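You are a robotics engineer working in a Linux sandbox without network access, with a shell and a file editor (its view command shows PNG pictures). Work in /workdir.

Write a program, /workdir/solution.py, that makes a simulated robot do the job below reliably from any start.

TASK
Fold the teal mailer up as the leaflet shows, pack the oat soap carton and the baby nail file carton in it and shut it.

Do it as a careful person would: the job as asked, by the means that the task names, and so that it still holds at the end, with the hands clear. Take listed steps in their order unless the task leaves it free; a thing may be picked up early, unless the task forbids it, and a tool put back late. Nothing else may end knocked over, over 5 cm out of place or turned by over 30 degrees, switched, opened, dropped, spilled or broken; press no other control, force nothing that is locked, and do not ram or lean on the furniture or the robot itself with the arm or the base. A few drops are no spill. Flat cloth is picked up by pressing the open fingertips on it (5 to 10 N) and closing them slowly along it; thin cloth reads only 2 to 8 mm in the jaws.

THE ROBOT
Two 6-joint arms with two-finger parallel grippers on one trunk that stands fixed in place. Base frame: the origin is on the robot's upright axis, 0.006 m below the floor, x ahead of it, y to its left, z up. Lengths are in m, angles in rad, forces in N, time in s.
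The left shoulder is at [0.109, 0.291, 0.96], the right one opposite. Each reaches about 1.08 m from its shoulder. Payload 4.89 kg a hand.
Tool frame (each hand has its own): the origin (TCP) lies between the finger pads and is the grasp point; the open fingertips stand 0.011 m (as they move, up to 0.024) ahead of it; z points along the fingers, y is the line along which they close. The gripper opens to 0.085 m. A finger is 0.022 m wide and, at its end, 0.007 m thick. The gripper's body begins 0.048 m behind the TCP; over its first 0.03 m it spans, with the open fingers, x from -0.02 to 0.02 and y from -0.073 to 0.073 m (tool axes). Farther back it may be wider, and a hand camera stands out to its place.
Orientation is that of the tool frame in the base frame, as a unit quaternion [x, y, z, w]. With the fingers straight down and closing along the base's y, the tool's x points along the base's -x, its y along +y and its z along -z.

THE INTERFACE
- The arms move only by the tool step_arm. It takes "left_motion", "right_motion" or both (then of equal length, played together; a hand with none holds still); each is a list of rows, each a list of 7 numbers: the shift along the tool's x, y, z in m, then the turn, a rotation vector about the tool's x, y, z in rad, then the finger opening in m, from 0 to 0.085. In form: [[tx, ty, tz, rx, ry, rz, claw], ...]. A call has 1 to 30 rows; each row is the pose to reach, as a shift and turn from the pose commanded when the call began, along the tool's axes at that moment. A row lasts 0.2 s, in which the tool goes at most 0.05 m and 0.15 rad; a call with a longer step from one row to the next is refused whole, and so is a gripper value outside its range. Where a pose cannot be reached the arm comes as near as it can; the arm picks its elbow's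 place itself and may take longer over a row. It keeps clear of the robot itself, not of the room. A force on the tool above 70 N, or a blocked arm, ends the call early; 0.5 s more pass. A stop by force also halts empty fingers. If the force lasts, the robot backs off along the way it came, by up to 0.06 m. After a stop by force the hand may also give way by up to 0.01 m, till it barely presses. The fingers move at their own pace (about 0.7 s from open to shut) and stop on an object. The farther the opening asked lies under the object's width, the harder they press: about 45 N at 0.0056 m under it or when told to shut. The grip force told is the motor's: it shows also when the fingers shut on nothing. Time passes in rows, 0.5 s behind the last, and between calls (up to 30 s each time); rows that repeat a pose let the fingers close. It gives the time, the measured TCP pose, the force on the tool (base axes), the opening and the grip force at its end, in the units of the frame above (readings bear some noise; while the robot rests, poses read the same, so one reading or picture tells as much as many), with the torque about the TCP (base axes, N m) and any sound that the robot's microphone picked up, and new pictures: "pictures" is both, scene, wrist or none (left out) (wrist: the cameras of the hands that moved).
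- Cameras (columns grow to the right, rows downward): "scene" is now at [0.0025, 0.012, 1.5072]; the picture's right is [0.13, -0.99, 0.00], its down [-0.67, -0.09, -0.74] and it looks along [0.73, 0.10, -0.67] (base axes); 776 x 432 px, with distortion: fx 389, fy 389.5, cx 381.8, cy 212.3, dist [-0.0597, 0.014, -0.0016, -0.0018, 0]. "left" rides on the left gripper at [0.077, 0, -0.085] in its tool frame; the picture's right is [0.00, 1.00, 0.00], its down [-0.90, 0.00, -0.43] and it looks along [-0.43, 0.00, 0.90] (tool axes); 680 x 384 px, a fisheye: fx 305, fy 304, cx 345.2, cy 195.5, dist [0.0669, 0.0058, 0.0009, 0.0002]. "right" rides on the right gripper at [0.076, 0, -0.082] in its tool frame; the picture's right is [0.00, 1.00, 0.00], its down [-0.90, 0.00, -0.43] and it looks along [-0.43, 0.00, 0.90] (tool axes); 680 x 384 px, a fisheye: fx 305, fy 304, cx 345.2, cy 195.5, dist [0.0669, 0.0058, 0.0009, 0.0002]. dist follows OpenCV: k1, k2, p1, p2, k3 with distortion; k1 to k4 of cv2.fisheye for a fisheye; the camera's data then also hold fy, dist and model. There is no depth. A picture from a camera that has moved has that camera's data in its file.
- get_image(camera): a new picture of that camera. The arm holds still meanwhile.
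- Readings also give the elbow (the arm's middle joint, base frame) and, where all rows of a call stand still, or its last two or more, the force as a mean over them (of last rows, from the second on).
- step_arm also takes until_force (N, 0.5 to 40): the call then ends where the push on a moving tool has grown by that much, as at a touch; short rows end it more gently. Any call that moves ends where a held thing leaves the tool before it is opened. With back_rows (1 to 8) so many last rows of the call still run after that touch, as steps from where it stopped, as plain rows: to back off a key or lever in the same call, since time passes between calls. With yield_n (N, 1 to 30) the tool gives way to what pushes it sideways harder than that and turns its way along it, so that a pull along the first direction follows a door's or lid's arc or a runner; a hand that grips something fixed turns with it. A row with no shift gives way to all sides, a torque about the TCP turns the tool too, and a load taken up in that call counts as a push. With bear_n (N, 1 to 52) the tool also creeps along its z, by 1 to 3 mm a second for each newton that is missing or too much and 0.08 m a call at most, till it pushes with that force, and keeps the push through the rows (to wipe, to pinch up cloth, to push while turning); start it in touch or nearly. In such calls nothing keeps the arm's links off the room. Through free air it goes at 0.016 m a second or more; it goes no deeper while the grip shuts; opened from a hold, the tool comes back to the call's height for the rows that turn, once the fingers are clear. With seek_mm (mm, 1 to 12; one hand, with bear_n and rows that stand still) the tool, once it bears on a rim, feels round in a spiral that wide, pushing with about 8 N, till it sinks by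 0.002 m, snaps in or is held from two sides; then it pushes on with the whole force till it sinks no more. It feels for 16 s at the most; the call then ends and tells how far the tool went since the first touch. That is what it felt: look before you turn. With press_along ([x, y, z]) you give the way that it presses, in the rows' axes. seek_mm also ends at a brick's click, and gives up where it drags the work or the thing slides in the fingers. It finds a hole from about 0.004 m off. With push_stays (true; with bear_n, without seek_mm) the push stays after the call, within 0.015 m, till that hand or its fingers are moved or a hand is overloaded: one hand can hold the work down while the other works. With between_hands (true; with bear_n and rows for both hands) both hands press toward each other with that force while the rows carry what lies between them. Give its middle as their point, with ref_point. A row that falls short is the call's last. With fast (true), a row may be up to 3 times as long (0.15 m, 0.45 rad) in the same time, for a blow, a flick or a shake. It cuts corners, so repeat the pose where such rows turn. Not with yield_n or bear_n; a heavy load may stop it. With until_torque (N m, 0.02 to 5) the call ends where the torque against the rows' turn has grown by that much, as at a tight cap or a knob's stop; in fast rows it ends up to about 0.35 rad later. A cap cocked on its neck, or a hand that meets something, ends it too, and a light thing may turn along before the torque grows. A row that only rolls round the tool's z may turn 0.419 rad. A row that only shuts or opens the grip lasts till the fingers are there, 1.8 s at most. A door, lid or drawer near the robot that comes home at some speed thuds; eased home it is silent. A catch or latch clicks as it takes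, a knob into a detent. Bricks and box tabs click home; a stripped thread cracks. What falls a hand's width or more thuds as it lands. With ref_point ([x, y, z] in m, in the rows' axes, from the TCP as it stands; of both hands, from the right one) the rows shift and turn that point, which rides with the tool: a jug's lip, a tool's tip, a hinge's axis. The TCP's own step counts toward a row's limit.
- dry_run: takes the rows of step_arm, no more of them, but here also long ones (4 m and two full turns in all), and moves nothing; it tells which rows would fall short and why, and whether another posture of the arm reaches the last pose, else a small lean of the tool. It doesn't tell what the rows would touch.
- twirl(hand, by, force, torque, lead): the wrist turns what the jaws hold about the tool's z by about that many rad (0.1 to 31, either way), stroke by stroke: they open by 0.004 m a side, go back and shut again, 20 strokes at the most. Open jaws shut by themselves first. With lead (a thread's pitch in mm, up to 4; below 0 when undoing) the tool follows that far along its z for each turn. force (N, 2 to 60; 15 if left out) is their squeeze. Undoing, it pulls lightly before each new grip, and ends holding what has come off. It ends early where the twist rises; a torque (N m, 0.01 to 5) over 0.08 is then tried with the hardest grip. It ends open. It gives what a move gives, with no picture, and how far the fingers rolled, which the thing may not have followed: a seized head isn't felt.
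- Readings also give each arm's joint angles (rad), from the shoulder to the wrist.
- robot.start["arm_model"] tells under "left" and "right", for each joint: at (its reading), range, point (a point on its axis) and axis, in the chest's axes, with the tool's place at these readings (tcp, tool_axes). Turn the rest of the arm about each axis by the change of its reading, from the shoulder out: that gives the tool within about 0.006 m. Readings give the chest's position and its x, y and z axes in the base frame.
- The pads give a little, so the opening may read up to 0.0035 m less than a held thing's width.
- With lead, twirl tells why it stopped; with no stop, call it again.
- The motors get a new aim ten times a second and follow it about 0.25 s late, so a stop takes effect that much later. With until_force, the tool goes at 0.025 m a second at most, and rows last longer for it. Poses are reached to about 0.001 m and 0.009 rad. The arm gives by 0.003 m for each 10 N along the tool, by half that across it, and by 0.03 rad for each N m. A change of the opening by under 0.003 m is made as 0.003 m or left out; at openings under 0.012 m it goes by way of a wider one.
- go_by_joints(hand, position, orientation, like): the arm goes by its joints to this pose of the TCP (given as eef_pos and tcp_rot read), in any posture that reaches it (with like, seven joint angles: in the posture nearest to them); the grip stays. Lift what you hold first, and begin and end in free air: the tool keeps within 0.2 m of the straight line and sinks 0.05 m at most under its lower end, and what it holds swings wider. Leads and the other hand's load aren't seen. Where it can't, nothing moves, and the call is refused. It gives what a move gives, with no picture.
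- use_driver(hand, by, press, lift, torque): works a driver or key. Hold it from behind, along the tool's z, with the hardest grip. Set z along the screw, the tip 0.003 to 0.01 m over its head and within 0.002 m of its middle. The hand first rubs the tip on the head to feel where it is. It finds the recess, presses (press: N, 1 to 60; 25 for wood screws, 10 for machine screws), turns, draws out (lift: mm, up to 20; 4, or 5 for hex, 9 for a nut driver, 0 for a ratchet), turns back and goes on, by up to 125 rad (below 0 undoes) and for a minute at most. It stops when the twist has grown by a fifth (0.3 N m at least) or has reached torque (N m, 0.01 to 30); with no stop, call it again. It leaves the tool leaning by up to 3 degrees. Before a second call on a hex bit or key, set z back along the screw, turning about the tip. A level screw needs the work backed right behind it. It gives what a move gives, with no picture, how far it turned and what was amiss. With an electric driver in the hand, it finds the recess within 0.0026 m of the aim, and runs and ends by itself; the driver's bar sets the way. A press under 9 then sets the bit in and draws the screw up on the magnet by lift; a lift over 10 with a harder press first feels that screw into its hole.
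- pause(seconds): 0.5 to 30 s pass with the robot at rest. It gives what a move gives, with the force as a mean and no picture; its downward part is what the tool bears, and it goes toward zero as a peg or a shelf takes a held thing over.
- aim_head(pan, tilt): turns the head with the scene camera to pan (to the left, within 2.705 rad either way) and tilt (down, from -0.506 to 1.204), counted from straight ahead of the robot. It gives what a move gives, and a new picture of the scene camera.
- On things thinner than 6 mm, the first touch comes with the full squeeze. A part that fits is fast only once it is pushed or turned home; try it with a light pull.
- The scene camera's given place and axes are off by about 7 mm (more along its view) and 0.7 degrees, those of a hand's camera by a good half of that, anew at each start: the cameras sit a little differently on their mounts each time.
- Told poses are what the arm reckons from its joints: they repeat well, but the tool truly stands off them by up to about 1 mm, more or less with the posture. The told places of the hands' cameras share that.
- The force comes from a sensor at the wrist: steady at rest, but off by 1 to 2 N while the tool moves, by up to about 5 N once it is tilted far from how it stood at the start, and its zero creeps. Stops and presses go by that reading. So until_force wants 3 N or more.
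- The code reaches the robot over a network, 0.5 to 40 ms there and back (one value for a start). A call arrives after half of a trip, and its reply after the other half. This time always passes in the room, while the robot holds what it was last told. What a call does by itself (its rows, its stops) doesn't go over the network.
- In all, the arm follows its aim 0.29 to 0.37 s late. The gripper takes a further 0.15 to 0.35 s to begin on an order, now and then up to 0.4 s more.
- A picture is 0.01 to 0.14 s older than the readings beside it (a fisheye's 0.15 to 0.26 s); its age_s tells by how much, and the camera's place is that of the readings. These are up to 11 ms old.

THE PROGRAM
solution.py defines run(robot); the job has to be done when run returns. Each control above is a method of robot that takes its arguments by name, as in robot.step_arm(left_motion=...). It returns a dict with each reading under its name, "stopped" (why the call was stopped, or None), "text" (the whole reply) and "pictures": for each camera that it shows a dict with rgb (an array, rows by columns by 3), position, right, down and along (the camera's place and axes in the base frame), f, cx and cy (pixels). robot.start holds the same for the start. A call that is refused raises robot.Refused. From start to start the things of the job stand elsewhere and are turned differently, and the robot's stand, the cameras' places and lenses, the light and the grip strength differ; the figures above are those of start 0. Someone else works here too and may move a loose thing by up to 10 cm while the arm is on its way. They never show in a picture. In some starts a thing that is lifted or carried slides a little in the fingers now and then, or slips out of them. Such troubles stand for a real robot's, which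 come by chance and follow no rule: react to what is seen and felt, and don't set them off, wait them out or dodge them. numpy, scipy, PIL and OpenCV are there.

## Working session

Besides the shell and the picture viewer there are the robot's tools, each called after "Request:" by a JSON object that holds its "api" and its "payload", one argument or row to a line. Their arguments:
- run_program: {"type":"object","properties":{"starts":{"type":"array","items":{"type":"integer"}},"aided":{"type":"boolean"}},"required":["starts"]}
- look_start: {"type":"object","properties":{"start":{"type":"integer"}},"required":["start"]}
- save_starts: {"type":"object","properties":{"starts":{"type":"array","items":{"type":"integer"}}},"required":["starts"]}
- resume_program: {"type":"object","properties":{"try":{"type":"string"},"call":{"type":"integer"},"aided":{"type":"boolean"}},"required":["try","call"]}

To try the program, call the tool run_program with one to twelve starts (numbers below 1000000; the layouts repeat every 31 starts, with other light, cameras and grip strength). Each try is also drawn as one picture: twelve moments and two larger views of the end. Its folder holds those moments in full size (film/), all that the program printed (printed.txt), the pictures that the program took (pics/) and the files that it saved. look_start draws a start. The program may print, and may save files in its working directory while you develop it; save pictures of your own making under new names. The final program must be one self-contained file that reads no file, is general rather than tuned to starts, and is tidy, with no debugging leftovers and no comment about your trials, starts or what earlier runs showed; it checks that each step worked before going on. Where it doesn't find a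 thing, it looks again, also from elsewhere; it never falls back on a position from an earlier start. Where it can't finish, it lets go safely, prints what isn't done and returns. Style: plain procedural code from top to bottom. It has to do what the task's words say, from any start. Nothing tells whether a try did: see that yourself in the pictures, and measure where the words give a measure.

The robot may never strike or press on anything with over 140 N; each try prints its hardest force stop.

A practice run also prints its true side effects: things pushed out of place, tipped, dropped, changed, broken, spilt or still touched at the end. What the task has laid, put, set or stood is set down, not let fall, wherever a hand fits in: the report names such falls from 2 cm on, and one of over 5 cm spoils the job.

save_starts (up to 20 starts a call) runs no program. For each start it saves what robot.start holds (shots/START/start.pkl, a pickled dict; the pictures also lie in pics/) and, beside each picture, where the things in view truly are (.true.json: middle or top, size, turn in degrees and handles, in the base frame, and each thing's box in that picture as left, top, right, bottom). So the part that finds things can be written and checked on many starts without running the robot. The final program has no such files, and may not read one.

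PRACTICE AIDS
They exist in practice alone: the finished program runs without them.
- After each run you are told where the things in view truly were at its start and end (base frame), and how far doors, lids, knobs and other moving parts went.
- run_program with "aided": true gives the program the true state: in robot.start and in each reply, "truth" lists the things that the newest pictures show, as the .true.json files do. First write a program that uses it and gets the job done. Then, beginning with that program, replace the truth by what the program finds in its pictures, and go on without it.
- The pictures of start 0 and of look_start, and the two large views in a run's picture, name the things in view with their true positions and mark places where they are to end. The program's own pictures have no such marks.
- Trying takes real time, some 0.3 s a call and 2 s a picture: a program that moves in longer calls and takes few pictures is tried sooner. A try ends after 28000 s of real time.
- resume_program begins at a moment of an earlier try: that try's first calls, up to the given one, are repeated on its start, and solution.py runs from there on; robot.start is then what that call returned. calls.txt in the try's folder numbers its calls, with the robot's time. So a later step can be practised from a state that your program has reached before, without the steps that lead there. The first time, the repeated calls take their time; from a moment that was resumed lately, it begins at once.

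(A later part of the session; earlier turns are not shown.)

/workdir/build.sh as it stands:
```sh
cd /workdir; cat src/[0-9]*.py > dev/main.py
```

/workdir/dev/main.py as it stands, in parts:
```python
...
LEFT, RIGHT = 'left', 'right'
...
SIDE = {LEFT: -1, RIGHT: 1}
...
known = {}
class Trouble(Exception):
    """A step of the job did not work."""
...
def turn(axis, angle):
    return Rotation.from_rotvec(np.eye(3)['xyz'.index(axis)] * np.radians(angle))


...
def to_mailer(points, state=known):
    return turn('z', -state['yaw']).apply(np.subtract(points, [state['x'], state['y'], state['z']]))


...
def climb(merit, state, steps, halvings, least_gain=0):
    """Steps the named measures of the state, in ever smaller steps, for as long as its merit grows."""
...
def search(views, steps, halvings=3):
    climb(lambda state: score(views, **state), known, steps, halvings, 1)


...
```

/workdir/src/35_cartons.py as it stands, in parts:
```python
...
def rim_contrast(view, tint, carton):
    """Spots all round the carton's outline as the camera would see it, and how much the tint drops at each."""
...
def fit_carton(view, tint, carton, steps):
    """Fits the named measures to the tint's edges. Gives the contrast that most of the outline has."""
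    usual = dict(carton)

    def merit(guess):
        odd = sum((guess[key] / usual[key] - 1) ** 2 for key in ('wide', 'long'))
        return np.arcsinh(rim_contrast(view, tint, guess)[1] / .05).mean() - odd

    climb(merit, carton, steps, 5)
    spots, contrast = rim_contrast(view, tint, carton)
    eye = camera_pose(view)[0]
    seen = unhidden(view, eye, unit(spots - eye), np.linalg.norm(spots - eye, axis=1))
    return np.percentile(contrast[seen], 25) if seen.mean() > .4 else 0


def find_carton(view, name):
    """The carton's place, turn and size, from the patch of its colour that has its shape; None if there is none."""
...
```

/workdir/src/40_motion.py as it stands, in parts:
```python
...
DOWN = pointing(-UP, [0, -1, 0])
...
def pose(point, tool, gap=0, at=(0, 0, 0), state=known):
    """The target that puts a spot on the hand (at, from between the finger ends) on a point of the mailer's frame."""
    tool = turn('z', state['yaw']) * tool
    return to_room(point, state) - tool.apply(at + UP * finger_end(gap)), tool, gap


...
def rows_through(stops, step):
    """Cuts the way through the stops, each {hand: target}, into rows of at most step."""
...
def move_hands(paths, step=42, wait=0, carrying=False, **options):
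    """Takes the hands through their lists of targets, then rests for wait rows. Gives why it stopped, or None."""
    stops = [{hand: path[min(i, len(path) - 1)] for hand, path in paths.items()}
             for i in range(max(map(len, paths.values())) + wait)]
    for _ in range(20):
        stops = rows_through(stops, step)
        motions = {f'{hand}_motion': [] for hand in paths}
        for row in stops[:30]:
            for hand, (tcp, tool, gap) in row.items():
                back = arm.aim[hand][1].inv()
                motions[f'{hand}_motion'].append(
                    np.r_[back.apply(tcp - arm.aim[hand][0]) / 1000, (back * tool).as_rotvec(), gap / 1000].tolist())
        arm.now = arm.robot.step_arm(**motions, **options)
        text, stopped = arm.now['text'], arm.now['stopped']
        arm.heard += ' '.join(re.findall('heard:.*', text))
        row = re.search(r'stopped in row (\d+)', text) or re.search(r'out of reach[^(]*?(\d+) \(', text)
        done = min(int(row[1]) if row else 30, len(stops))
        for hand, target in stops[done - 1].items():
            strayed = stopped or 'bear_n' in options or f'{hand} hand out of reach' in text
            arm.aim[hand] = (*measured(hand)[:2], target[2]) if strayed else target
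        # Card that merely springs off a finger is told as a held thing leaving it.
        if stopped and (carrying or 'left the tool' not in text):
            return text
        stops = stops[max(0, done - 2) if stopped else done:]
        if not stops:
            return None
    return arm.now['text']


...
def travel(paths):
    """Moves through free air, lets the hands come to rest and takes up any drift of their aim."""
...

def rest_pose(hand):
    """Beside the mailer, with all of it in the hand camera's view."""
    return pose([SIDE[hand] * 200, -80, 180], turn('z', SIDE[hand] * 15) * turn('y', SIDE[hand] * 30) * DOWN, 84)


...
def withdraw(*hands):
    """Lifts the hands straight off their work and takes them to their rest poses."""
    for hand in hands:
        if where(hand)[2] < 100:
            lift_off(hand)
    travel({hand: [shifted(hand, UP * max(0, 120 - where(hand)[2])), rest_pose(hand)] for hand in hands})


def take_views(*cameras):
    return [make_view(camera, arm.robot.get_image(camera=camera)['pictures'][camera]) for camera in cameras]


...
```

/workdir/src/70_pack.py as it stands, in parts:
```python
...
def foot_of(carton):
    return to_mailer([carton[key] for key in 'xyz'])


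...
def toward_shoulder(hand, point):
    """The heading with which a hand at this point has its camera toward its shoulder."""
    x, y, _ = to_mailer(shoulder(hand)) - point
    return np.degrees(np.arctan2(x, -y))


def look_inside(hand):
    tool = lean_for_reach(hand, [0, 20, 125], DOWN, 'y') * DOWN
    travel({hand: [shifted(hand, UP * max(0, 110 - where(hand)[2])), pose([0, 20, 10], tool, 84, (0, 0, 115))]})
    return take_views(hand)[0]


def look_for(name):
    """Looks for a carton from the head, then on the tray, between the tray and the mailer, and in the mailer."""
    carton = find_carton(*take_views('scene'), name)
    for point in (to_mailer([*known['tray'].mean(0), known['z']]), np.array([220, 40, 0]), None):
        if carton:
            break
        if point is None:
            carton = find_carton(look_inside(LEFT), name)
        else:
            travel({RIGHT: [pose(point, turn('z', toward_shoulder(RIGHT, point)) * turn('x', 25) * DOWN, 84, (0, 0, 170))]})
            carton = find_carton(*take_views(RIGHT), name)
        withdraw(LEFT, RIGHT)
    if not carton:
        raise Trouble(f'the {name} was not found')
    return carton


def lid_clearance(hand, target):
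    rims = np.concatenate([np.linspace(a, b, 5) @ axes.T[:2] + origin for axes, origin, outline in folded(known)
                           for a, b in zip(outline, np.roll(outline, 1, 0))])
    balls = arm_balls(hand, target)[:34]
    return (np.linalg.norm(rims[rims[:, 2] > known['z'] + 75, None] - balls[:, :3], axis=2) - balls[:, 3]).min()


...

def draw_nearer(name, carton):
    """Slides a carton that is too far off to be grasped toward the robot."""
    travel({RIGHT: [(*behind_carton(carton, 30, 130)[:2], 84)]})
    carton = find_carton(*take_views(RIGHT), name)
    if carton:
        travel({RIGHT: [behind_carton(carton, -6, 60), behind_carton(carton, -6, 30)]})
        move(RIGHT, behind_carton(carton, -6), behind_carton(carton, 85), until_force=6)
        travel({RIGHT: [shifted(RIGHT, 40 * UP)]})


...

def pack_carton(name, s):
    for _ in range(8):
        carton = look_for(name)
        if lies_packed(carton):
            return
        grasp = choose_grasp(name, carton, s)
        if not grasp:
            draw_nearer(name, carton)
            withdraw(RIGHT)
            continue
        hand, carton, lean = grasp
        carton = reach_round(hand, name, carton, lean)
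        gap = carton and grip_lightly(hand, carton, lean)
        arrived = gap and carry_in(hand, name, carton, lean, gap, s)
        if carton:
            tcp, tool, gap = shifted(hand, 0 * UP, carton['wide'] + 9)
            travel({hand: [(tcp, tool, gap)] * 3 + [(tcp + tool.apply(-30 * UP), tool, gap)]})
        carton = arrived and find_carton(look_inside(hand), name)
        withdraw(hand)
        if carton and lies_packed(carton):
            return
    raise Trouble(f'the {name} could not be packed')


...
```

```bash
cd /workdir && cat runs/047*/log.txt | cut -c1-220
```

```text
== pack @224 t=398 real=0
225 see M[0.3 -0.8 -1.2 0.3 0. ] rt=81 lt=85 lfe=90 rfe=90 lw=28 lo=90 ro=90 ri=99 li=94 lbe=90 rbe=90
FIND scene oat [334. 173.6] w34.0 [-19.2 -19.7 -49.7 -13. -1.5]
FIND scene baby None None None
227 look_for:1047 r[315.8 106.5 153.8] F[-0.9 0.6 -0.4] g84.0/0.0 front=89 lid=-32
FIND right baby [250.6 130.8] w46.0 [-0.1 0.1 1.4 0. -3. ]
229 withdraw:620 l[-200.5 -79.8 179.9] F[0.2 1.6 0.2] g84.7/0.1 r[199.7 -80.7 179.5] F[0.5 1.2 -1.3] g84.0/0.0 
FIND scene baby None None None
231 look_for:1047 r[315.6 106.5 154.1] F[-1.2 0.9 -0.2] g84.0/0.1 
FIND right baby [250.2 131.2] w46.0 [0.2 0.5 0.7 0. -1.8]
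233 withdraw:620 l[-200.5 -79.8 179.9] F[0. 1.5 0.1] g84.7/0.1 r[199.8 -79.2 180.2] F[0.3 0.9 -0.9] g84.0/0.0 
234 reach_round:1102 l[250.7 130.5 140.4] F[0.4 0.4 0.2] g67.5/0.0 back=89
FIND left baby [249.9 130.5] w45.5 [-0.5 0.7 0.3 -0.5 -1.5]
236 reach_round:1102 l[250.2 130.5 65.6] F[0.1 0.4 -0.3] g67.5/0.1 
FIND left baby [250.3 131. ] w45.2 [-0. 0.4 0.5 -0.8 -1.2]
238 reach_round:1103 l[250.2 130.4 65.7] F[-0.1 0.4 0.1] g67.5/0.0 left hand out of reach, : row 1 (row 1: the arm would meet the other arm; short by 0.028 m and 0.0 rad) 
239 reach_round:1103 l[250.2 130.4 65.7] F[0.1 0.3 0.1] g67.5/0.1 left hand out of reach, : row 1 (row 1: the arm would meet the other arm; short by 0.028 m and 0.0 rad) 
240 reach_round:1103 l[250.2 130.4 65.7] F[0.1 0.3 0.1] g67.5/0.1 left hand out of reach, : row 1 (row 1: the arm would meet the other arm; short by 0.028 m and 0.0 rad) 
241 reach_round:1103 l[250.2 130.4 65.7] F[0.1 0.4 0. ] g67.5/0.0 left hand out of reach, : row 1 (row 1: the arm would meet the other arm; short by 0.028 m and 0.0 rad) 
242 reach_round:1103 l[250.2 130.4 65.7] F[0.2 0.1 0.2] g67.5/0.1 left hand out of reach, : row 1 (row 1: the arm would meet the other arm; short by 0.028 m and 0.0 rad) 
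243 reach_round:1103 l[250.2 130.4 65.7] F[0.2 0.3 0. ] g67.5/0.1 left hand out of reach, : row 1 (row 1: the arm would meet the other arm; short by 0.028 m and 0.0 rad) 
244 reach_round:1103 l[250.2 130.4 65.7] F[0.3 0.2 0.1] g67.5/0.0 left hand out of reach, : row 1 (row 1: the arm would meet the other arm; short by 0.028 m and 0.0 rad) 
245 reach_round:1103 l[250.2 130.4 65.7] F[0. 0.4 0.3] g67.5/0.1 left hand out of reach, : row 1 (row 1: the arm would meet the other arm; short by 0.028 m and 0.0 rad) 
246 reach_round:1103 l[250.2 130.4 65.7] F[0.1 0.4 0.1] g67.5/0.1 left hand out of reach, : row 1 (row 1: the arm would meet the other arm; short by 0.028 m and 0.0 rad) 
247 reach_round:1103 l[250.2 130.4 65.7] F[0.1 0.2 0.2] g67.5/0.0 left hand out of reach, : row 1 (row 1: the arm would meet the other arm; short by 0.028 m and 0.0 rad) 
248 reach_round:1103 l[250.2 130.4 65.7] F[0.2 0.2 0. ] g67.5/0.0 left hand out of reach, : row 1 (row 1: the arm would meet the other arm; short by 0.028 m and 0.0 rad) 
249 reach_round:1103 l[250.2 130.4 65.7] F[0. 0.2 0. ] g67.5/0.1 left hand out of reach, : row 1 (row 1: the arm would meet the other arm; short by 0.028 m and 0.0 rad) 
250 reach_round:1103 l[250.2 130.4 65.7] F[0.1 0.2 0.1] g67.5/0.2 left hand out of reach, : row 1 (row 1: the arm would meet the other arm; short by 0.028 m and 0.0 rad) 
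251 reach_round:1103 l[250.2 130.4 65.7] F[0.2 0.4 0.1] g67.5/0.0 left hand out of reach, : row 1 (row 1: the arm would meet the other arm; short by 0.028 m and 0.0 rad) 
252 reach_round:1103 l[250.2 130.4 65.7] F[0.1 0.3 0.1] g67.5/0.1 left hand out of reach, : row 1 (row 1: the arm would meet the other arm; short by 0.028 m and 0.0 rad) 
253 reach_round:1103 l[250.2 130.4 65.7] F[-0.1 0.4 0.3] g67.5/0.0 left hand out of reach, : row 1 (row 1: the arm would meet the other arm; short by 0.028 m and 0.0 rad) 
254 reach_round:1103 l[250.2 130.4 65.7] F[0. 0.3 0.3] g67.5/0.0 left hand out of reach, : row 1 (row 1: the arm would meet the other arm; short by 0.028 m and 0.0 rad) 
255 reach_round:1103 l[250.2 130.4 65.7] F[0.3 0.3 0.2] g67.5/0.1 left hand out of reach, : row 1 (row 1: the arm would meet the other arm; short by 0.028 m and 0.0 rad) 
256 reach_round:1103 l[250.2 130.4 65.7] F[0.2 0.3 -0.1] g67.5/0.0 left hand out of reach, : row 1 (row 1: the arm would meet the other arm; short by 0.028 m and 0.0 rad) 
257 reach_round:1103 l[250.2 130.4 65.7] F[0. 0.4 0.2] g67.5/0.1 left hand out of reach, : row 1 (row 1: the arm would meet the other arm; short by 0.028 m and 0.0 rad) 
258 lift_off:612 l[250.3 130. 85.7] F[-0. 0.1 0.1] g67.5/0.0 
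259 withdraw:620 l[-200.6 -79.1 180.5] F[-0.3 0.6 0.4] g84.7/0.0 
FIND scene baby None None None
261 look_for:1047 r[315.6 106.5 154. ] F[-1.2 0.5 -0.3] g84.0/0.1 
FIND right baby [250.2 131.2] w46.0 [0.2 0.5 1.1 0. -2.5]
263 withdraw:620 l[-199.5 -80.2 180.5] F[-0.2 1.6 -0.1] g84.7/0.1 r[199.7 -79.8 179.3] F[-0.1 0.9 -0.8] g84.0/0.0 
264 reach_round:1102 l[250. 130.9 140.3] F[0.2 0.3 0.1] g68.9/0.0 
FIND left baby [251.1 130.8] w45.0 [-0.1 -0.4 0.3 -1. -1.8]
266 reach_round:1102 l[251. 130.9 66.3] F[0.4 0.2 -0.1] g68.9/0.1 
FIND left baby [250.5 131. ] w45.2 [0. 0.2 0.2 -0.8 -1.2]
268 reach_round:1103 l[251. 130.8 66.5] F[0.5 -0. 0.4] g68.9/0.0 left hand out of reach, : row 1 (row 1: the arm would meet the other arm; short by 0.028 m and 0.0 rad) 
269 reach_round:1103 l[251. 130.8 66.4] F[0.4 -0. 0.2] g68.9/0.1 left hand out of reach, : row 1 (row 1: the arm would meet the other arm; short by 0.028 m and 0.0 rad) 
270 reach_round:1103 l[251. 130.8 66.4] F[0.1 -0. 0.3] g68.9/0.0 left hand out of reach, : row 1 (row 1: the arm would meet the other arm; short by 0.028 m and 0.0 rad) 
271 reach_round:1103 l[251. 130.8 66.4] F[0.3 -0.1 0.4] g68.9/0.1 left hand out of reach, : row 1 (row 1: the arm would meet the other arm; short by 0.028 m and 0.0 rad) 
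272 reach_round:1103 l[251. 130.8 66.4] F[0.5 -0.3 0.5] g68.9/0.1 left hand out of reach, : row 1 (row 1: the arm would meet the other arm; short by 0.028 m and 0.0 rad) 
273 reach_round:1103 l[251. 130.8 66.4] F[0.5 -0.2 0.2] g68.9/0.1 left hand out of reach, : row 1 (row 1: the arm would meet the other arm; short by 0.028 m and 0.0 rad) 
274 reach_round:1103 l[251. 130.8 66.4] F[0.3 -0.3 0.4] g68.9/0.0 left hand out of reach, : row 1 (row 1: the arm would meet the other arm; short by 0.028 m and 0.0 rad) 
275 reach_round:1103 l[251. 130.8 66.4] F[0.3 -0.2 0.3] g68.9/0.1 left hand out of reach, : row 1 (row 1: the arm would meet the other arm; short by 0.028 m and 0.0 rad) 
276 reach_round:1103 l[251. 130.8 66.4] F[0.3 -0.1 0.4] g68.9/0.1 left hand out of reach, : row 1 (row 1: the arm would meet the other arm; short by 0.028 m and 0.0 rad) 
277 reach_round:1103 l[251. 130.8 66.4] F[0.2 -0.1 0.4] g68.9/0.1 left hand out of reach, : row 1 (row 1: the arm would meet the other arm; short by 0.028 m and 0.0 rad) 
278 reach_round:1103 l[251. 130.8 66.4] F[0.3 -0.2 0.2] g68.9/0.1 left hand out of reach, : row 1 (row 1: the arm would meet the other arm; short by 0.028 m and 0.0 rad) 
279 reach_round:1103 l[251. 130.8 66.4] F[0.3 -0.2 0.1] g68.9/0.0 left hand out of reach, : row 1 (row 1: the arm would meet the other arm; short by 0.028 m and 0.0 rad) 
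280 reach_round:1103 l[251. 130.8 66.4] F[0.3 -0.1 0.4] g68.9/0.2 left hand out of reach, : row 1 (row 1: the arm would meet the other arm; short by 0.028 m and 0.0 rad) 
281 reach_round:1103 l[251. 130.8 66.4] F[0.2 -0.1 0.4] g68.9/0.1 left hand out of reach, : row 1 (row 1: the arm would meet the other arm; short by 0.028 m and 0.0 rad) 
282 reach_round:1103 l[251. 130.8 66.4] F[0.4 -0.1 0.3] g68.9/0.0 left hand out of reach, : row 1 (row 1: the arm would meet the other arm; short by 0.028 m and 0.0 rad) 
283 reach_round:1103 l[251. 130.8 66.4] F[0.1 -0.1 0.2] g68.9/0.1 left hand out of reach, : row 1 (row 1: the arm would meet the other arm; short by 0.028 m and 0.0 rad) 
284 reach_round:1103 l[251. 130.8 66.4] F[0.4 -0.3 0.3] g68.9/0.1 left hand out of reach, : row 1 (row 1: the arm would meet the other arm; short by 0.028 m and 0.0 rad) 
285 reach_round:1103 l[251. 130.8 66.4] F[0.3 -0. 0.1] g68.9/0.1 left hand out of reach, : row 1 (row 1: the arm would meet the other arm; short by 0.028 m and 0.0 rad) 
286 reach_round:1103 l[251. 130.8 66.4] F[0.5 -0.1 0.3] g68.9/0.1 left hand out of reach, : row 1 (row 1: the arm would meet the other arm; short by 0.028 m and 0.0 rad) 
287 reach_round:1103 l[251. 130.8 66.4] F[0.4 -0.2 0.2] g68.9/0.1 left hand out of reach, : row 1 (row 1: the arm would meet the other arm; short by 0.028 m and 0.0 rad) 
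288 lift_off:612 l[250.8 130.9 86.1] F[0.1 -0.1 0.1] g68.9/0.1 
289 withdraw:620 l[-201. -78.4 179.6] F[-0.1 1. 0.3] g84.7/0.1 
FIND scene baby None None None
291 look_for:1047 r[315.7 106.2 154.2] F[-1.5 0.5 -0.3] g84.0/0.0 
FIND right baby [250.9 130.7] w45.8 [-0.2 -0.2 0.9 -0.2 -3. ]
293 withdraw:620 l[-201.3 -79.6 179.6] F[0.2 1.2 0.4] g84.7/0.0 r[199.5 -79.7 179.9] F[-0.3 0.9 -1.3] g84.0/0.0 
294 reach_round:1102 l[251. 130.4 139.8] F[0.6 0.5 0.2] g67.5/0.1 
FIND left baby [250.1 130.5] w45.2 [-0.5 0.6 0.4 -0.8 -1.5]
296 reach_round:1102 l[249.6 130.6 65.8] F[0.2 0.5 -0.2] g67.5/0.1 
FIND left baby [250.6 130.8] w45.2 [-0.1 0.1 0.3 -0.8 -1.2]
298 reach_round:1103 l[249.6 130.6 65.9] F[0.1 0.4 0.2] g67.5/0.0 left hand out of reach, : row 1 (row 1: the arm would meet the other arm; short by 0.028 m and 0.0 rad) 
299 reach_round:1103 l[249.6 130.5 65.9] F[0.1 0.3 0.1] g67.5/0.1 left hand out of reach, : row 1 (row 1: the arm would meet the other arm; short by 0.028 m and 0.0 rad) 
300 reach_round:1103 l[249.6 130.5 65.9] F[0.1 0.3 0.1] g67.5/0.1 left hand out of reach, : row 1 (row 1: the arm would meet the other arm; short by 0.028 m and 0.0 rad) 
301 reach_round:1103 l[249.6 130.6 65.9] F[0.2 0.5 0.2] g67.5/0.1 left hand out of reach, : row 1 (row 1: the arm would meet the other arm; short by 0.028 m and 0.0 rad) 
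302 reach_round:1103 l[249.6 130.5 65.9] F[0. 0.4 0.2] g67.5/0.0 left hand out of reach, : row 1 (row 1: the arm would meet the other arm; short by 0.028 m and 0.0 rad) 
303 reach_round:1103 l[249.6 130.6 65.9] F[0.2 0.3 0.2] g67.5/0.0 left hand out of reach, : row 1 (row 1: the arm would meet the other arm; short by 0.028 m and 0.0 rad) 
304 reach_round:1103 l[249.6 130.6 65.9] F[0.2 0.4 0.1] g67.5/0.0 left hand out of reach, : row 1 (row 1: the arm would meet the other arm; short by 0.028 m and 0.0 rad) 
305 reach_round:1103 l[249.6 130.5 65.9] F[0.3 0.3 0. ] g67.5/0.1 left hand out of reach, : row 1 (row 1: the arm would meet the other arm; short by 0.028 m and 0.0 rad) 
306 reach_round:1103 l[249.6 130.6 65.9] F[0.2 0.5 0.2] g67.5/0.0 left hand out of reach, : row 1 (row 1: the arm would meet the other arm; short by 0.028 m and 0.0 rad) 
307 reach_round:1103 l[249.6 130.6 65.9] F[0.2 0.2 0.1] g67.5/0.1 left hand out of reach, : row 1 (row 1: the arm would meet the other arm; short by 0.028 m and 0.0 rad) 
308 reach_round:1103 l[249.6 130.5 65.9] F[0.1 0.3 0.2] g67.5/0.1 left hand out of reach, : row 1 (row 1: the arm would meet the other arm; short by 0.028 m and 0.0 rad) 
309 reach_round:1103 l[249.6 130.6 65.9] F[0.3 0.3 0.4] g67.5/0.2 left hand out of reach, : row 1 (row 1: the arm would meet the other arm; short by 0.028 m and 0.0 rad) 
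310 reach_round:1103 l[249.6 130.6 65.9] F[0.2 0.2 0.2] g67.5/0.0 left hand out of reach, : row 1 (row 1: the arm would meet the other arm; short by 0.028 m and 0.0 rad) 
311 reach_round:1103 l[249.6 130.5 65.9] F[0. 0.4 0.1] g67.5/0.1 left hand out of reach, : row 1 (row 1: the arm would meet the other arm; short by 0.028 m and 0.0 rad) 
312 reach_round:1103 l[249.6 130.5 65.9] F[0.2 0.4 0.4] g67.5/0.1 left hand out of reach, : row 1 (row 1: the arm would meet the other arm; short by 0.028 m and 0.0 rad) 
313 reach_round:1103 l[249.6 130.6 65.9] F[-0.1 0.2 0.3] g67.5/0.1 left hand out of reach, : row 1 (row 1: the arm would meet the other arm; short by 0.028 m and 0.0 rad) 
314 reach_round:1103 l[249.6 130.5 65.9] F[0.1 0.4 0.1] g67.5/0.1 left hand out of reach, : row 1 (row 1: the arm would meet the other arm; short by 0.028 m and 0.0 rad) 
315 reach_round:1103 l[249.6 130.5 65.9] F[0. 0.5 -0.1] g67.5/0.1 left hand out of reach, : row 1 (row 1: the arm would meet the other arm; short by 0.028 m and 0.0 rad) 
316 reach_round:1103 l[249.6 130.6 65.9] F[0.1 0.5 0.3] g67.5/0.1 left hand out of reach, : row 1 (row 1: the arm would meet the other arm; short by 0.028 m and 0.0 rad) 
317 reach_round:1103 l[249.6 130.5 65.9] F[0. 0.5 0. ] g67.5/0.0 left hand out of reach, : row 1 (row 1: the arm would meet the other arm; short by 0.028 m and 0.0 rad) 
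318 lift_off:612 l[249.7 130.3 85.3] F[-0. -0. -0.3] g67.5/0.0 
319 withdraw:620 l[-199.5 -80.9 178.8] F[-0.4 0.6 0.5] g84.7/0.0 
FIND scene baby None None None
321 look_for:1047 r[316. 106.3 153.9] F[-1.2 0.5 -0.2] g84.0/0.1 
FIND right baby [250.4 131.3] w46.0 [0.4 0.4 0.8 0. -2. ]
323 withdraw:620 l[-199.9 -80.4 179.1] F[0. 1.5 0.5] g84.7/0.1 r[199.6 -80.5 180. ] F[0.1 0.9 -1.3] g84.0/0.1 
324 reach_round:1102 l[250.8 130.4 140.2] F[0.6 0.4 0.2] g68.9/0.1 
FIND left baby [249.9 130.6] w45.2 [-0.4 0.8 0.3 -0.8 -1.8]
326 reach_round:1102 l[249.6 130.2 65.9] F[0.2 0.5 -0.4] g68.9/0.0 
FIND left baby [250.4 130.8] w45.2 [-0.2 0.3 0.2 -0.8 -1.2]
328 reach_round:1103 l[249.6 130.2 66. ] F[0.1 0.2 0. ] g68.9/0.1 left hand out of reach, : row 1 (row 1: the arm would meet the other arm; short by 0.028 m and 0.0 rad) 
329 reach_round:1103 l[249.6 130.2 66. ] F[0.1 0.2 -0.1] g68.9/0.1 left hand out of reach, : row 1 (row 1: the arm would meet the other arm; short by 0.028 m and 0.0 rad) 
330 reach_round:1103 l[249.6 130.2 66. ] F[0.3 -0. -0.2] g68.9/0.1 left hand out of reach, : row 1 (row 1: the arm would meet the other arm; short by 0.028 m and 0.0 rad) 
331 reach_round:1103 l[249.6 130.2 66. ] F[0.1 -0. 0. ] g68.9/0.1 left hand out of reach, : row 1 (row 1: the arm would meet the other arm; short by 0.028 m and 0.0 rad) 
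332 reach_round:1103 l[249.6 130.2 66. ] F[0. 0.3 0.1] g68.9/0.0 left hand out of reach, : row 1 (row 1: the arm would meet the other arm; short by 0.028 m and 0.0 rad) 
333 reach_round:1103 l[249.6 130.2 66. ] F[0.1 0.2 -0.2] g68.9/0.0 left hand out of reach, : row 1 (row 1: the arm would meet the other arm; short by 0.028 m and 0.0 rad) 
334 reach_round:1103 l[249.6 130.2 66. ] F[0.1 0.3 0. ] g68.9/0.0 left hand out of reach, : row 1 (row 1: the arm would meet the other arm; short by 0.028 m and 0.0 rad) 
335 reach_round:1103 l[249.6 130.2 66. ] F[0.1 0.1 -0.2] g68.9/0.1 left hand out of reach, : row 1 (row 1: the arm would meet the other arm; short by 0.028 m and 0.0 rad) 
336 reach_round:1103 l[249.6 130.2 66. ] F[0. 0.1 -0.2] g68.9/0.1 left hand out of reach, : row 1 (row 1: the arm would meet the other arm; short by 0.028 m and 0.0 rad) 
337 reach_round:1103 l[249.6 130.2 66. ] F[0.3 0.1 -0.1] g68.9/0.0 left hand out of reach, : row 1 (row 1: the arm would meet the other arm; short by 0.028 m and 0.0 rad) 
338 reach_round:1103 l[249.6 130.2 66. ] F[0.1 -0. 0. ] g68.9/0.1 left hand out of reach, : row 1 (row 1: the arm would meet the other arm; short by 0.028 m and 0.0 rad) 
< truncated lines 117-141 >
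...ould meet the other arm; short by 0.028 m and 0.0 rad) 
364 reach_round:1103 l[250.7 130.3 66.4] F[0.1 0.2 0.5] g68.9/0.0 left hand out of reach, : row 1 (row 1: the arm would meet the other arm; short by 0.028 m and 0.0 rad) 
365 reach_round:1103 l[250.7 130.3 66.4] F[0.1 -0. 0.6] g68.9/0.1 left hand out of reach, : row 1 (row 1: the arm would meet the other arm; short by 0.028 m and 0.0 rad) 
366 reach_round:1103 l[250.7 130.3 66.4] F[0.1 -0. 0.5] g68.9/0.0 left hand out of reach, : row 1 (row 1: the arm would meet the other arm; short by 0.028 m and 0.0 rad) 
367 reach_round:1103 l[250.7 130.3 66.4] F[-0.1 -0.1 0.5] g68.9/0.1 left hand out of reach, : row 1 (row 1: the arm would meet the other arm; short by 0.028 m and 0.0 rad) 
368 reach_round:1103 l[250.7 130.3 66.4] F[0. 0.1 0.6] g68.9/0.0 left hand out of reach, : row 1 (row 1: the arm would meet the other arm; short by 0.028 m and 0.0 rad) 
369 reach_round:1103 l[250.7 130.3 66.4] F[0.4 0.2 0.5] g68.9/0.0 left hand out of reach, : row 1 (row 1: the arm would meet the other arm; short by 0.028 m and 0.0 rad) 
370 reach_round:1103 l[250.7 130.3 66.4] F[0.1 0.1 0.7] g68.9/0.3 left hand out of reach, : row 1 (row 1: the arm would meet the other arm; short by 0.028 m and 0.0 rad) 
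371 reach_round:1103 l[250.7 130.3 66.4] F[0.1 -0.2 0.6] g68.9/0.1 left hand out of reach, : row 1 (row 1: the arm would meet the other arm; short by 0.028 m and 0.0 rad) 
372 reach_round:1103 l[250.7 130.3 66.4] F[0.1 0.1 0.5] g68.9/0.0 left hand out of reach, : row 1 (row 1: the arm would meet the other arm; short by 0.028 m and 0.0 rad) 
373 reach_round:1103 l[250.7 130.3 66.4] F[0.1 0.1 0.5] g68.9/0.0 left hand out of reach, : row 1 (row 1: the arm would meet the other arm; short by 0.028 m and 0.0 rad) 
374 reach_round:1103 l[250.7 130.3 66.4] F[0.3 -0. 0.4] g68.9/0.1 left hand out of reach, : row 1 (row 1: the arm would meet the other arm; short by 0.028 m and 0.0 rad) 
375 reach_round:1103 l[250.7 130.3 66.4] F[0. 0. 0.6] g68.9/0.0 left hand out of reach, : row 1 (row 1: the arm would meet the other arm; short by 0.028 m and 0.0 rad) 
376 reach_round:1103 l[250.7 130.3 66.4] F[0. 0.2 0.6] g68.9/0.0 left hand out of reach, : row 1 (row 1: the arm would meet the other arm; short by 0.028 m and 0.0 rad) 
377 reach_round:1103 l[250.7 130.3 66.4] F[0.2 0.1 0.4] g68.9/0.2 left hand out of reach, : row 1 (row 1: the arm would meet the other arm; short by 0.028 m and 0.0 rad) 
378 lift_off:612 l[250.4 130.4 86.2] F[-0.1 0.2 0. ] g68.9/0.2 
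379 withdraw:620 l[-199.6 -81.8 179.2] F[-0.2 0.9 0. ] g84.7/0.1 
FIND scene baby None None None
381 look_for:1047 r[315.9 106.3 153.9] F[-0.7 0.9 -0.4] g84.0/0.1 
FIND right baby [250.8 130.8] w46.0 [-0.1 -0.2 1.3 0. -3. ]
383 withdraw:620 l[-199.9 -80.9 179.4] F[-0. 1.2 0.1] g84.7/0.1 r[200.1 -80.1 179.8] F[-0. 1.1 -0.9] g84.0/0.1 
384 reach_round:1102 l[250.8 130.5 141.8] F[0.3 0.3 0.1] g68.9/0.0 
FIND left baby [250. 130.9] w45.2 [-0.1 0.7 0.5 -0.8 -1.5]
386 reach_round:1102 l[250.4 131.4 66.3] F[0.5 0.7 -0.3] g68.9/0.0 
FIND left baby [250.4 130.8] w45.2 [-0.2 0.3 0.5 -0.8 -1.2]
388 reach_round:1103 l[250.4 131.5 64.4] F[0.8 0.7 0.2] g68.9/0.1 left hand out of reach, : row 1 (row 1: the arm would meet the other arm; short by 0.025 m and 0.0 rad) 
389 reach_round:1103 l[250.4 131.5 64.5] F[0.5 0.7 0.4] g68.9/0.1 left hand out of reach, : row 1 (row 1: the arm would meet the other arm; short by 0.027 m and 0.0 rad) 
390 reach_round:1103 l[250.4 131.5 64.5] F[0.5 0.2 0.2] g68.9/0.1 left hand out of reach, : row 1 (row 1: the arm would meet the other arm; short by 0.027 m and 0.0 rad) 
391 reach_round:1103 l[250.4 131.5 64.5] F[0.4 0.4 0.3] g68.9/0.1 left hand out of reach, : row 1 (row 1: the arm would meet the other arm; short by 0.027 m and 0.0 rad) 
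392 reach_round:1103 l[250.4 131.5 64.5] F[0.4 0.4 0.4] g68.9/0.2 left hand out of reach, : row 1 (row 1: the arm would meet the other arm; short by 0.027 m and 0.0 rad) 
393 reach_round:1103 l[250.4 131.5 64.5] F[0.4 0.4 0.2] g68.9/0.0 left hand out of reach, : row 1 (row 1: the arm would meet the other arm; short by 0.027 m and 0.0 rad) 
394 reach_round:1103 l[250.4 131.5 64.5] F[0.3 0.5 0.2] g68.9/0.1 left hand out of reach, : row 1 (row 1: the arm would meet the other arm; short by 0.027 m and 0.0 rad) 
395 reach_round:1103 l[250.4 131.5 64.5] F[0.3 0.5 0.3] g68.9/0.0 left hand out of reach, : row 1 (row 1: the arm would meet the other arm; short by 0.027 m and 0.0 rad) 
396 reach_round:1103 l[250.4 131.5 64.5] F[0.6 0.6 0.3] g68.9/0.1 left hand out of reach, : row 1 (row 1: the arm would meet the other arm; short by 0.027 m and 0.0 rad) 
397 reach_round:1103 l[250.4 131.5 64.5] F[0.3 0.4 0.2] g68.9/0.0 left hand out of reach, : row 1 (row 1: the arm would meet the other arm; short by 0.027 m and 0.0 rad) 
398 reach_round:1103 l[250.4 131.5 64.5] F[0.3 0.5 0.3] g68.9/0.1 left hand out of reach, : row 1 (row 1: the arm would meet the other arm; short by 0.027 m and 0.0 rad) 
399 reach_round:1103 l[250.4 131.5 64.5] F[0.3 0.5 0.4] g68.9/0.0 left hand out of reach, : row 1 (row 1: the arm would meet the other arm; short by 0.027 m and 0.0 rad) 
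400 reach_round:1103 l[250.4 131.5 64.5] F[0.3 0.4 0.4] g68.9/0.1 left hand out of reach, : row 1 (row 1: the arm would meet the other arm; short by 0.027 m and 0.0 rad) 
401 reach_round:1103 l[250.4 131.5 64.5] F[0.4 0.4 0.3] g68.9/0.0 left hand out of reach, : row 1 (row 1: the arm would meet the other arm; short by 0.027 m and 0.0 rad) 
402 reach_round:1103 l[250.4 131.5 64.5] F[0.2 0.5 0.2] g68.9/0.0 left hand out of reach, : row 1 (row 1: the arm would meet the other arm; short by 0.027 m and 0.0 rad) 
403 reach_round:1103 l[250.4 131.5 64.5] F[0.5 0.4 0. ] g68.9/0.0 left hand out of reach, : row 1 (row 1: the arm would meet the other arm; short by 0.027 m and 0.0 rad) 
404 reach_round:1103 l[250.4 131.5 64.5] F[0.5 0.3 0.2] g68.9/0.1 left hand out of reach, : row 1 (row 1: the arm would meet the other arm; short by 0.027 m and 0.0 rad) 
405 reach_round:1103 l[250.4 131.5 64.5] F[0.5 0.4 0.3] g68.9/0.1 left hand out of reach, : row 1 (row 1: the arm would meet the other arm; short by 0.027 m and 0.0 rad) 
406 reach_round:1103 l[250.4 131.5 64.5] F[0.6 0.5 0.4] g68.9/0.0 left hand out of reach, : row 1 (row 1: the arm would meet the other arm; short by 0.027 m and 0.0 rad) 
407 reach_round:1103 l[250.4 131.5 64.5] F[0.5 0.3 0.2] g68.9/0.1 left hand out of reach, : row 1 (row 1: the arm would meet the other arm; short by 0.027 m and 0.0 rad) 
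408 lift_off:612 l[250.3 131.3 84.4] F[0.2 -0.3 -0.2] g68.9/0.1 
409 withdraw:620 l[-201.1 -78.9 180. ] F[0.3 1.2 0.1] g84.7/0.2 
FIND scene baby None None None
411 look_for:1047 r[315.6 106.4 154.2] F[-0.8 1.2 -1.1] g84.0/0.0 
FIND right baby [251.1 130.8] w45.8 [-0.1 -0.4 1.1 -0.2 -3.2]
413 withdraw:620 l[-201.2 -78.9 180.1] F[0.6 1.6 0.1] g84.7/0.2 r[200.6 -79.8 180.2] F[0.1 0.7 -1.1] g84.0/0.2 
414 reach_round:1102 l[251.6 129.9 139.9] F[0.6 0.1 0.2] g67.5/0.0 
FIND left baby [251. 130.6] w45.2 [-0.2 -0.3 0.5 -0.8 -1.8]
416 reach_round:1102 l[251.7 130.3 66.5] F[0.2 0.7 -0.1] g67.5/0.1 
FIND left baby [250.5 130.6] w45.2 [-0.3 0.1 0.5 -0.8 -1.5]
418 reach_round:1103 l[251.7 130.4 66.6] F[0.2 0.7 0.3] g67.5/0.1 left hand out of reach, : row 1 (row 1: the arm would meet the other arm; short by 0.028 m and 0.0 rad) 
419 reach_round:1103 l[251.7 130.4 66.5] F[-0. 0.6 0.4] g67.5/0.1 left hand out of reach, : row 1 (row 1: the arm would meet the other arm; short by 0.028 m and 0.0 rad) 
420 reach_round:1103 l[251.7 130.4 66.5] F[0.1 0.5 0.1] g67.5/0.1 left hand out of reach, : row 1 (row 1: the arm would meet the other arm; short by 0.028 m and 0.0 rad) 
421 reach_round:1103 l[251.7 130.4 66.5] F[0.2 0.7 0.3] g67.5/0.1 left hand out of reach, : row 1 (row 1: the arm would meet the other arm; short by 0.028 m and 0.0 rad) 
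422 reach_round:1103 l[251.7 130.4 66.5] F[0.3 0.6 0.2] g67.5/0.1 left hand out of reach, : row 1 (row 1: the arm would meet the other arm; short by 0.028 m and 0.0 rad) 
423 reach_round:1103 l[251.7 130.4 66.5] F[0.2 0.8 0.1] g67.5/0.1 left hand out of reach, : row 1 (row 1: the arm would meet the other arm; short by 0.028 m and 0.0 rad) 
424 reach_round:1103 l[251.7 130.4 66.6] F[0. 0.5 0.5] g67.5/0.0 left hand out of reach, : row 1 (row 1: the arm would meet the other arm; short by 0.028 m and 0.0 rad) 
425 reach_round:1103 l[251.7 130.4 66.5] F[0.1 0.6 0.6] g67.5/0.1 left hand out of reach, : row 1 (row 1: the arm would meet the other arm; short by 0.028 m and 0.0 rad) 
426 reach_round:1103 l[251.7 130.4 66.5] F[-0. 0.5 0.3] g67.5/0.1 left hand out of reach, : row 1 (row 1: the arm would meet the other arm; short by 0.028 m and 0.0 rad) 
427 reach_round:1103 l[251.7 130.4 66.6] F[0.2 0.5 0.4] g67.5/0.0 left hand out of reach, : row 1 (row 1: the arm would meet the other arm; short by 0.028 m and 0.0 rad) 
428 reach_round:1103 l[251.7 130.4 66.5] F[0.1 0.8 0.4] g67.5/0.1 left hand out of reach, : row 1 (row 1: the arm would meet the other arm; short by 0.028 m and 0.0 rad) 
429 reach_round:1103 l[251.7 130.4 66.5] F[-0. 0.7 0.1] g67.5/0.0 left hand out of reach, : row 1 (row 1: the arm would meet the other arm; short by 0.028 m and 0.0 rad) 
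430 reach_round:1103 l[251.7 130.4 66.5] F[0.2 0.4 0.4] g67.5/0.1 left hand out of reach, : row 1 (row 1: the arm would meet the other arm; short by 0.028 m and 0.0 rad) 
431 reach_round:1103 l[251.7 130.4 66.5] F[-0. 0.6 0.2] g67.5/0.2 left hand out of reach, : row 1 (row 1: the arm would meet the other arm; short by 0.028 m and 0.0 rad) 
432 reach_round:1103 l[251.7 130.4 66.6] F[-0.1 0.5 0.2] g67.5/0.0 left hand out of reach, : row 1 (row 1: the arm would meet the other arm; short by 0.028 m and 0.0 rad) 
433 reach_round:1103 l[251.7 130.4 66.5] F[0.1 0.8 0.3] g67.5/0.1 left hand out of reach, : row 1 (row 1: the arm would meet the other arm; short by 0.028 m and 0.0 rad) 
434 reach_round:1103 l[251.7 130.4 66.5] F[0. 0.5 0.3] g67.5/0.0 left hand out of reach, : row 1 (row 1: the arm would meet the other arm; short by 0.028 m and 0.0 rad) 
435 reach_round:1103 l[251.7 130.4 66.5] F[0.3 0.6 0.4] g67.5/0.1 left hand out of reach, : row 1 (row 1: the arm would meet the other arm; short by 0.028 m and 0.0 rad) 
436 reach_round:1103 l[251.7 130.4 66.5] F[0.1 0.4 0.4] g67.5/0.2 left hand out of reach, : row 1 (row 1: the arm would meet the other arm; short by 0.028 m and 0.0 rad) 
437 reach_round:1103 l[251.7 130.4 66.5] F[0.1 0.7 0.2] g67.5/0.0 left hand out of reach, : row 1 (row 1: the arm would meet the other arm; short by 0.028 m and 0.0 rad) 
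438 lift_off:612 l[251.7 130.2 86.1] F[0.2 0.5 0.3] g67.5/0.0 
439 withdraw:620 l[-200.9 -78.8 181.1] F[-0.2 0.8 0.4] g84.7/0.1 
FIND scene baby None None None
441 look_for:1047 r[315.8 106.3 154.1] F[-1.1 0.2 -0.3] g84.0/0.0 
FIND right baby [250.5 131.4] w46.0 [0.4 0.3 1. 0. -2. ]
443 withdraw:620 l[-201. -78.8 181.2] F[-0.1 1.5 0. ] g84.7/0.0 r[200.4 -80.1 180. ] F[-0.2 1.4 -0.8] g84.0/0.1 
444 reach_round:1102 l[251.4 130.5 140.9] F[0.1 0.3 0.4] g68.9/0.0 
FIND left baby [250.5 131. ] w45.2 [0. 0.2 0.2 -0.8 -1.5]
446 reach_round:1102 l[250.2 130.4 66. ] F[0.4 0.2 -0.2] g68.9/0.1 
FIND left baby [250.4 130.9] w45.2 [-0. 0.3 0.3 -0.8 -1. ]
448 reach_round:1103 l[250.2 130.4 66.1] F[0.5 0.1 0.1] g68.9/0.1 left hand out of reach, : row 1 (row 1: the arm would meet the other arm; short by 0.028 m and 0.0 rad) 
449 reach_round:1103 l[250.2 130.4 66. ] F[0.7 0.1 0. ] g68.9/0.0 left hand out of reach, : row 1 (row 1: the arm would meet the other arm; short by 0.028 m and 0.0 rad) 
450 reach_round:1103 l[250.2 130.4 66.1] F[0.6 0.1 0.2] g68.9/0.0 left hand out of reach, : row 1 (row 1: the arm would meet the other arm; short by 0.028 m and 0.0 rad) 
451 reach_round:1103 l[250.2 130.4 66. ] F[0.4 0.1 0.1] g68.9/0.1 left hand out of reach, : row 1 (row 1: the arm would meet the other arm; short by 0.028 m and 0.0 rad) 
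452 reach_round:1103 l[250.2 130.4 66.1] F[0.6 -0.1 0.1] g68.9/0.1 left hand out of reach, : row 1 (row 1: the arm would meet the other arm; short by 0.028 m and 0.0 rad) 
453 reach_round:1103 l[250.2 130.4 66.1] F[0.5 0.1 0.2] g68.9/0.1 left hand out of reach, : row 1 (row 1: the arm would meet the other arm; short by 0.028 m and 0.0 rad) 
454 reach_round:1103 l[250.2 130.4 66.1] F[0.5 0.1 0.1] g68.9/0.0 left hand out of reach, : row 1 (row 1: the arm would meet the other arm; short by 0.028 m and 0.0 rad) 
455 reach_round:1103 l[250.2 130.4 66.1] F[0.6 0. 0.1] g68.9/0.1 left hand out of reach, : row 1 (row 1: the arm would meet the other arm; short by 0.028 m and 0.0 rad) 
456 reach_round:1103 l[250.2 130.4 66.1] F[0.5 0.1 0.1] g68.9/0.0 left hand out of reach, : row 1 (row 1: the arm would meet the other arm; short by 0.028 m and 0.0 rad) 
457 reach_round:1103 l[250.2 130.4 66. ] F[0.6 -0.1 0.1] g68.9/0.0 left hand out of reach, : row 1 (row 1: the arm would meet the other arm; short by 0.028 m and 0.0 rad) 
458 reach_round:1103 l[250.2 130.4 66.1] F[0.6 0. 0.1] g68.9/0.0 left hand out of reach, : row 1 (row 1: the arm would meet the other arm; short by 0.028 m and 0.0 rad) 
459 reach_round:1103 l[250.2 130.4 66.1] F[0.4 0.2 0. ] g68.9/0.2 left hand out of reach, : row 1 (row 1: the arm would meet the other arm; short by 0.028 m and 0.0 rad) 
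460 reach_round:1103 l[250.2 130.4 66.1] F[0.6 -0.1 0.1] g68.9/0.1 left hand out of reach, : row 1 (row 1: the arm would meet the other arm; short by 0.028 m and 0.0 rad) 
461 reach_round:1103 l[250.2 130.4 66.1] F[0.6 -0.1 0.1] g68.9/0.1 left hand out of reach, : row 1 (row 1: the arm would meet the other arm; short by 0.028 m and 0.0 rad) 
462 reach_round:1103 l[250.2 130.4 66.1] F[0.4 0.2 0.3] g68.9/0.0 left hand out of reach, : row 1 (row 1: the arm would meet the other arm; short by 0.028 m and 0.0 rad) 
463 reach_round:1103 l[250.2 130.4 66.1] F[0.5 0. 0.2] g68.9/0.1 left hand out of reach, : row 1 (row 1: the arm would meet the other arm; short by 0.028 m and 0.0 rad) 
464 reach_round:1103 l[250.2 130.4 66.1] F[0.6 0. 0.4] g68.9/0.1 left hand out of reach, : row 1 (row 1: the arm would meet the other arm; short by 0.028 m and 0.0 rad) 
465 reach_round:1103 l[250.2 130.4 66.1] F[0.4 0.2 0. ] g68.9/0.1 left hand out of reach, : row 1 (row 1: the arm would meet the other arm; short by 0.028 m and 0.0 rad) 
466 reach_round:1103 l[250.2 130.4 66.1] F[0.6 -0.1 0.3] g68.9/0.0 left hand out of reach, : row 1 (row 1: the arm would meet the other arm; short by 0.028 m and 0.0 rad) 
467 reach_round:1103 l[250.2 130.4 66.1] F[0.6 0. 0.1] g68.9/0.0 left hand out of reach, : row 1 (row 1: the arm would meet the other arm; short by 0.028 m and 0.0 rad) 
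468 lift_off:612 l[250.2 130.5 85.8] F[0.1 -0. 0. ] g68.9/0.0 
469 withdraw:620 l[-199.5 -80.8 179.3] F[0. 0.8 0.3] g84.3/0.2 
FAILED pack Trouble('the baby nail file carton could not be packed')
```

```bash
cd /workdir && python3 - <<'E'
p='/workdir/src/70_pack.py'; s=open(p).read()
a=s.index('def look_for'); b=s.index('def lid_clearance')
s=s[:a]+'''def look_for(name):
    """Looks for a carton on the tray, between the tray and the mailer, in the mailer, and last from the head."""
    tray = to_mailer([*known['tray'].mean(0), known['z']])
    for point, back in ((tray, 170), (np.array([210, 40, 0]), 170), (tray + [50, 50, 0], 260)):
        tool = turn('z', toward_shoulder(RIGHT, point)) * turn('x', 25) * DOWN
        travel({RIGHT: [pose(point, tool, 84, (0, 0, back))]})
        carton = find_carton(*take_views(RIGHT), name)
        if carton and foot_of(carton)[0] > known['wide']:
            return carton
    withdraw(RIGHT)
    carton = find_carton(look_inside(LEFT), name)
    withdraw(LEFT)
    travel({RIGHT: [rest_pose(RIGHT, 430)]})
    carton = carton or find_carton(*take_views('scene'), name)
    if not carton:
        raise Trouble(f'the {name} was not found')
    return carton


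'''+s[b:]
s=s.replace("""        hand, carton, lean = grasp
""","""        hand, carton, lean = grasp
        if hand == LEFT:
            travel({RIGHT: [rest_pose(RIGHT, 430)]})
""").replace("""            draw_nearer(name, carton)
            withdraw(RIGHT)
""","""            draw_nearer(name, carton)
""").replace("""        pack_carton(name, s)

""","""        pack_carton(name, s)
    withdraw(LEFT, RIGHT)

""")
open(p,'w').write(s)
p='/workdir/src/40_motion.py'; s=open(p).read()
s=s.replace("def rest_pose(hand):","def rest_pose(hand, aside=200):").replace("pose([SIDE[hand] * 200, -80, 180]","pose([SIDE[hand] * aside, -.4 * aside, 180]")
s=s.replace("""    for _ in range(20):
        stops = rows_through(stops, step)
""","""    left_over = []
    while left_over.count(len(stops)) < 2:
        left_over.append(len(stops))
        stops = rows_through(stops, step)
""")
open(p,'w').write(s)
p='/workdir/src/35_cartons.py'; s=open(p).read()
s=s.replace("""    return np.percentile(contrast[seen], 25) if seen.mean() > .4 else 0""","""    return np.percentile(contrast[seen], 25) if seen.mean() > .4 and oddness(carton) < .05 else 0""")
s=s.replace("""    def merit(guess):
        odd = sum((guess[key] / usual[key] - 1) ** 2 for key in ('wide', 'long'))
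        return np.arcsinh(rim_contrast(view, tint, guess)[1] / .05).mean() - odd

    climb(merit, carton, steps, 5)
""","""    def oddness(guess):
        return sum((guess[key] / usual[key] - 1) ** 2 for key in ('wide', 'long'))

    climb(lambda guess: np.arcsinh(rim_contrast(view, tint, guess)[1] / .05).mean() - oddness(guess), carton, steps, 5)
""")
open(p,'w').write(s)
E
cat > lg.py <<'E'
import sys,re,glob
# lg.py RUNGLOB [from-stage] : short log (keeps first and last line of a run of calls from the same source line); -s = stages, tracks and trouble only
short='-s' in sys.argv; A=[a for a in sys.argv[1:] if a!='-s']
for f in sorted(glob.glob(f'/workdir/runs/{A[0]}*/log.txt')):
    L=open(f).read().split('\n'); print('#',f.split('/')[-2])
    if len(A)>1: L=L[next((i for i,l in enumerate(L) if re.match('(== )?'+A[1]+r'\b',l)),len(L)):]
    if len(A)>2: L=L[:next((i for i,l in enumerate(L) if re.match('(== )?'+A[2]+r'\b',l)),len(L))]
    k=[(re.findall(r'^\d+ (\w+:\d+)',l) or [i])[0] for i,l in enumerate(L)]; out=[]
    for i,l in enumerate(L):
        if short:
            if re.match(r'\d+ \w+:\d+|\d+ see',l) and not re.search('reach|crack|thud|blocked',l) or re.fullmatch(r'\d+ TRACK [\d.]+ M\[[^]]*\] ?',l) or l.startswith('FIND') and 'None' not in l: continue
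        elif 0<i<len(L)-1 and k[i-1]==k[i]==k[i+1] and not re.search('STOP|heard',l): continue
        out.append(re.sub(r'(\d)\.(?=[] ])',r'\1',l)[:200])
    print('\n'.join(out[:110]))
E
sh build.sh
```

```text
(no output)
```

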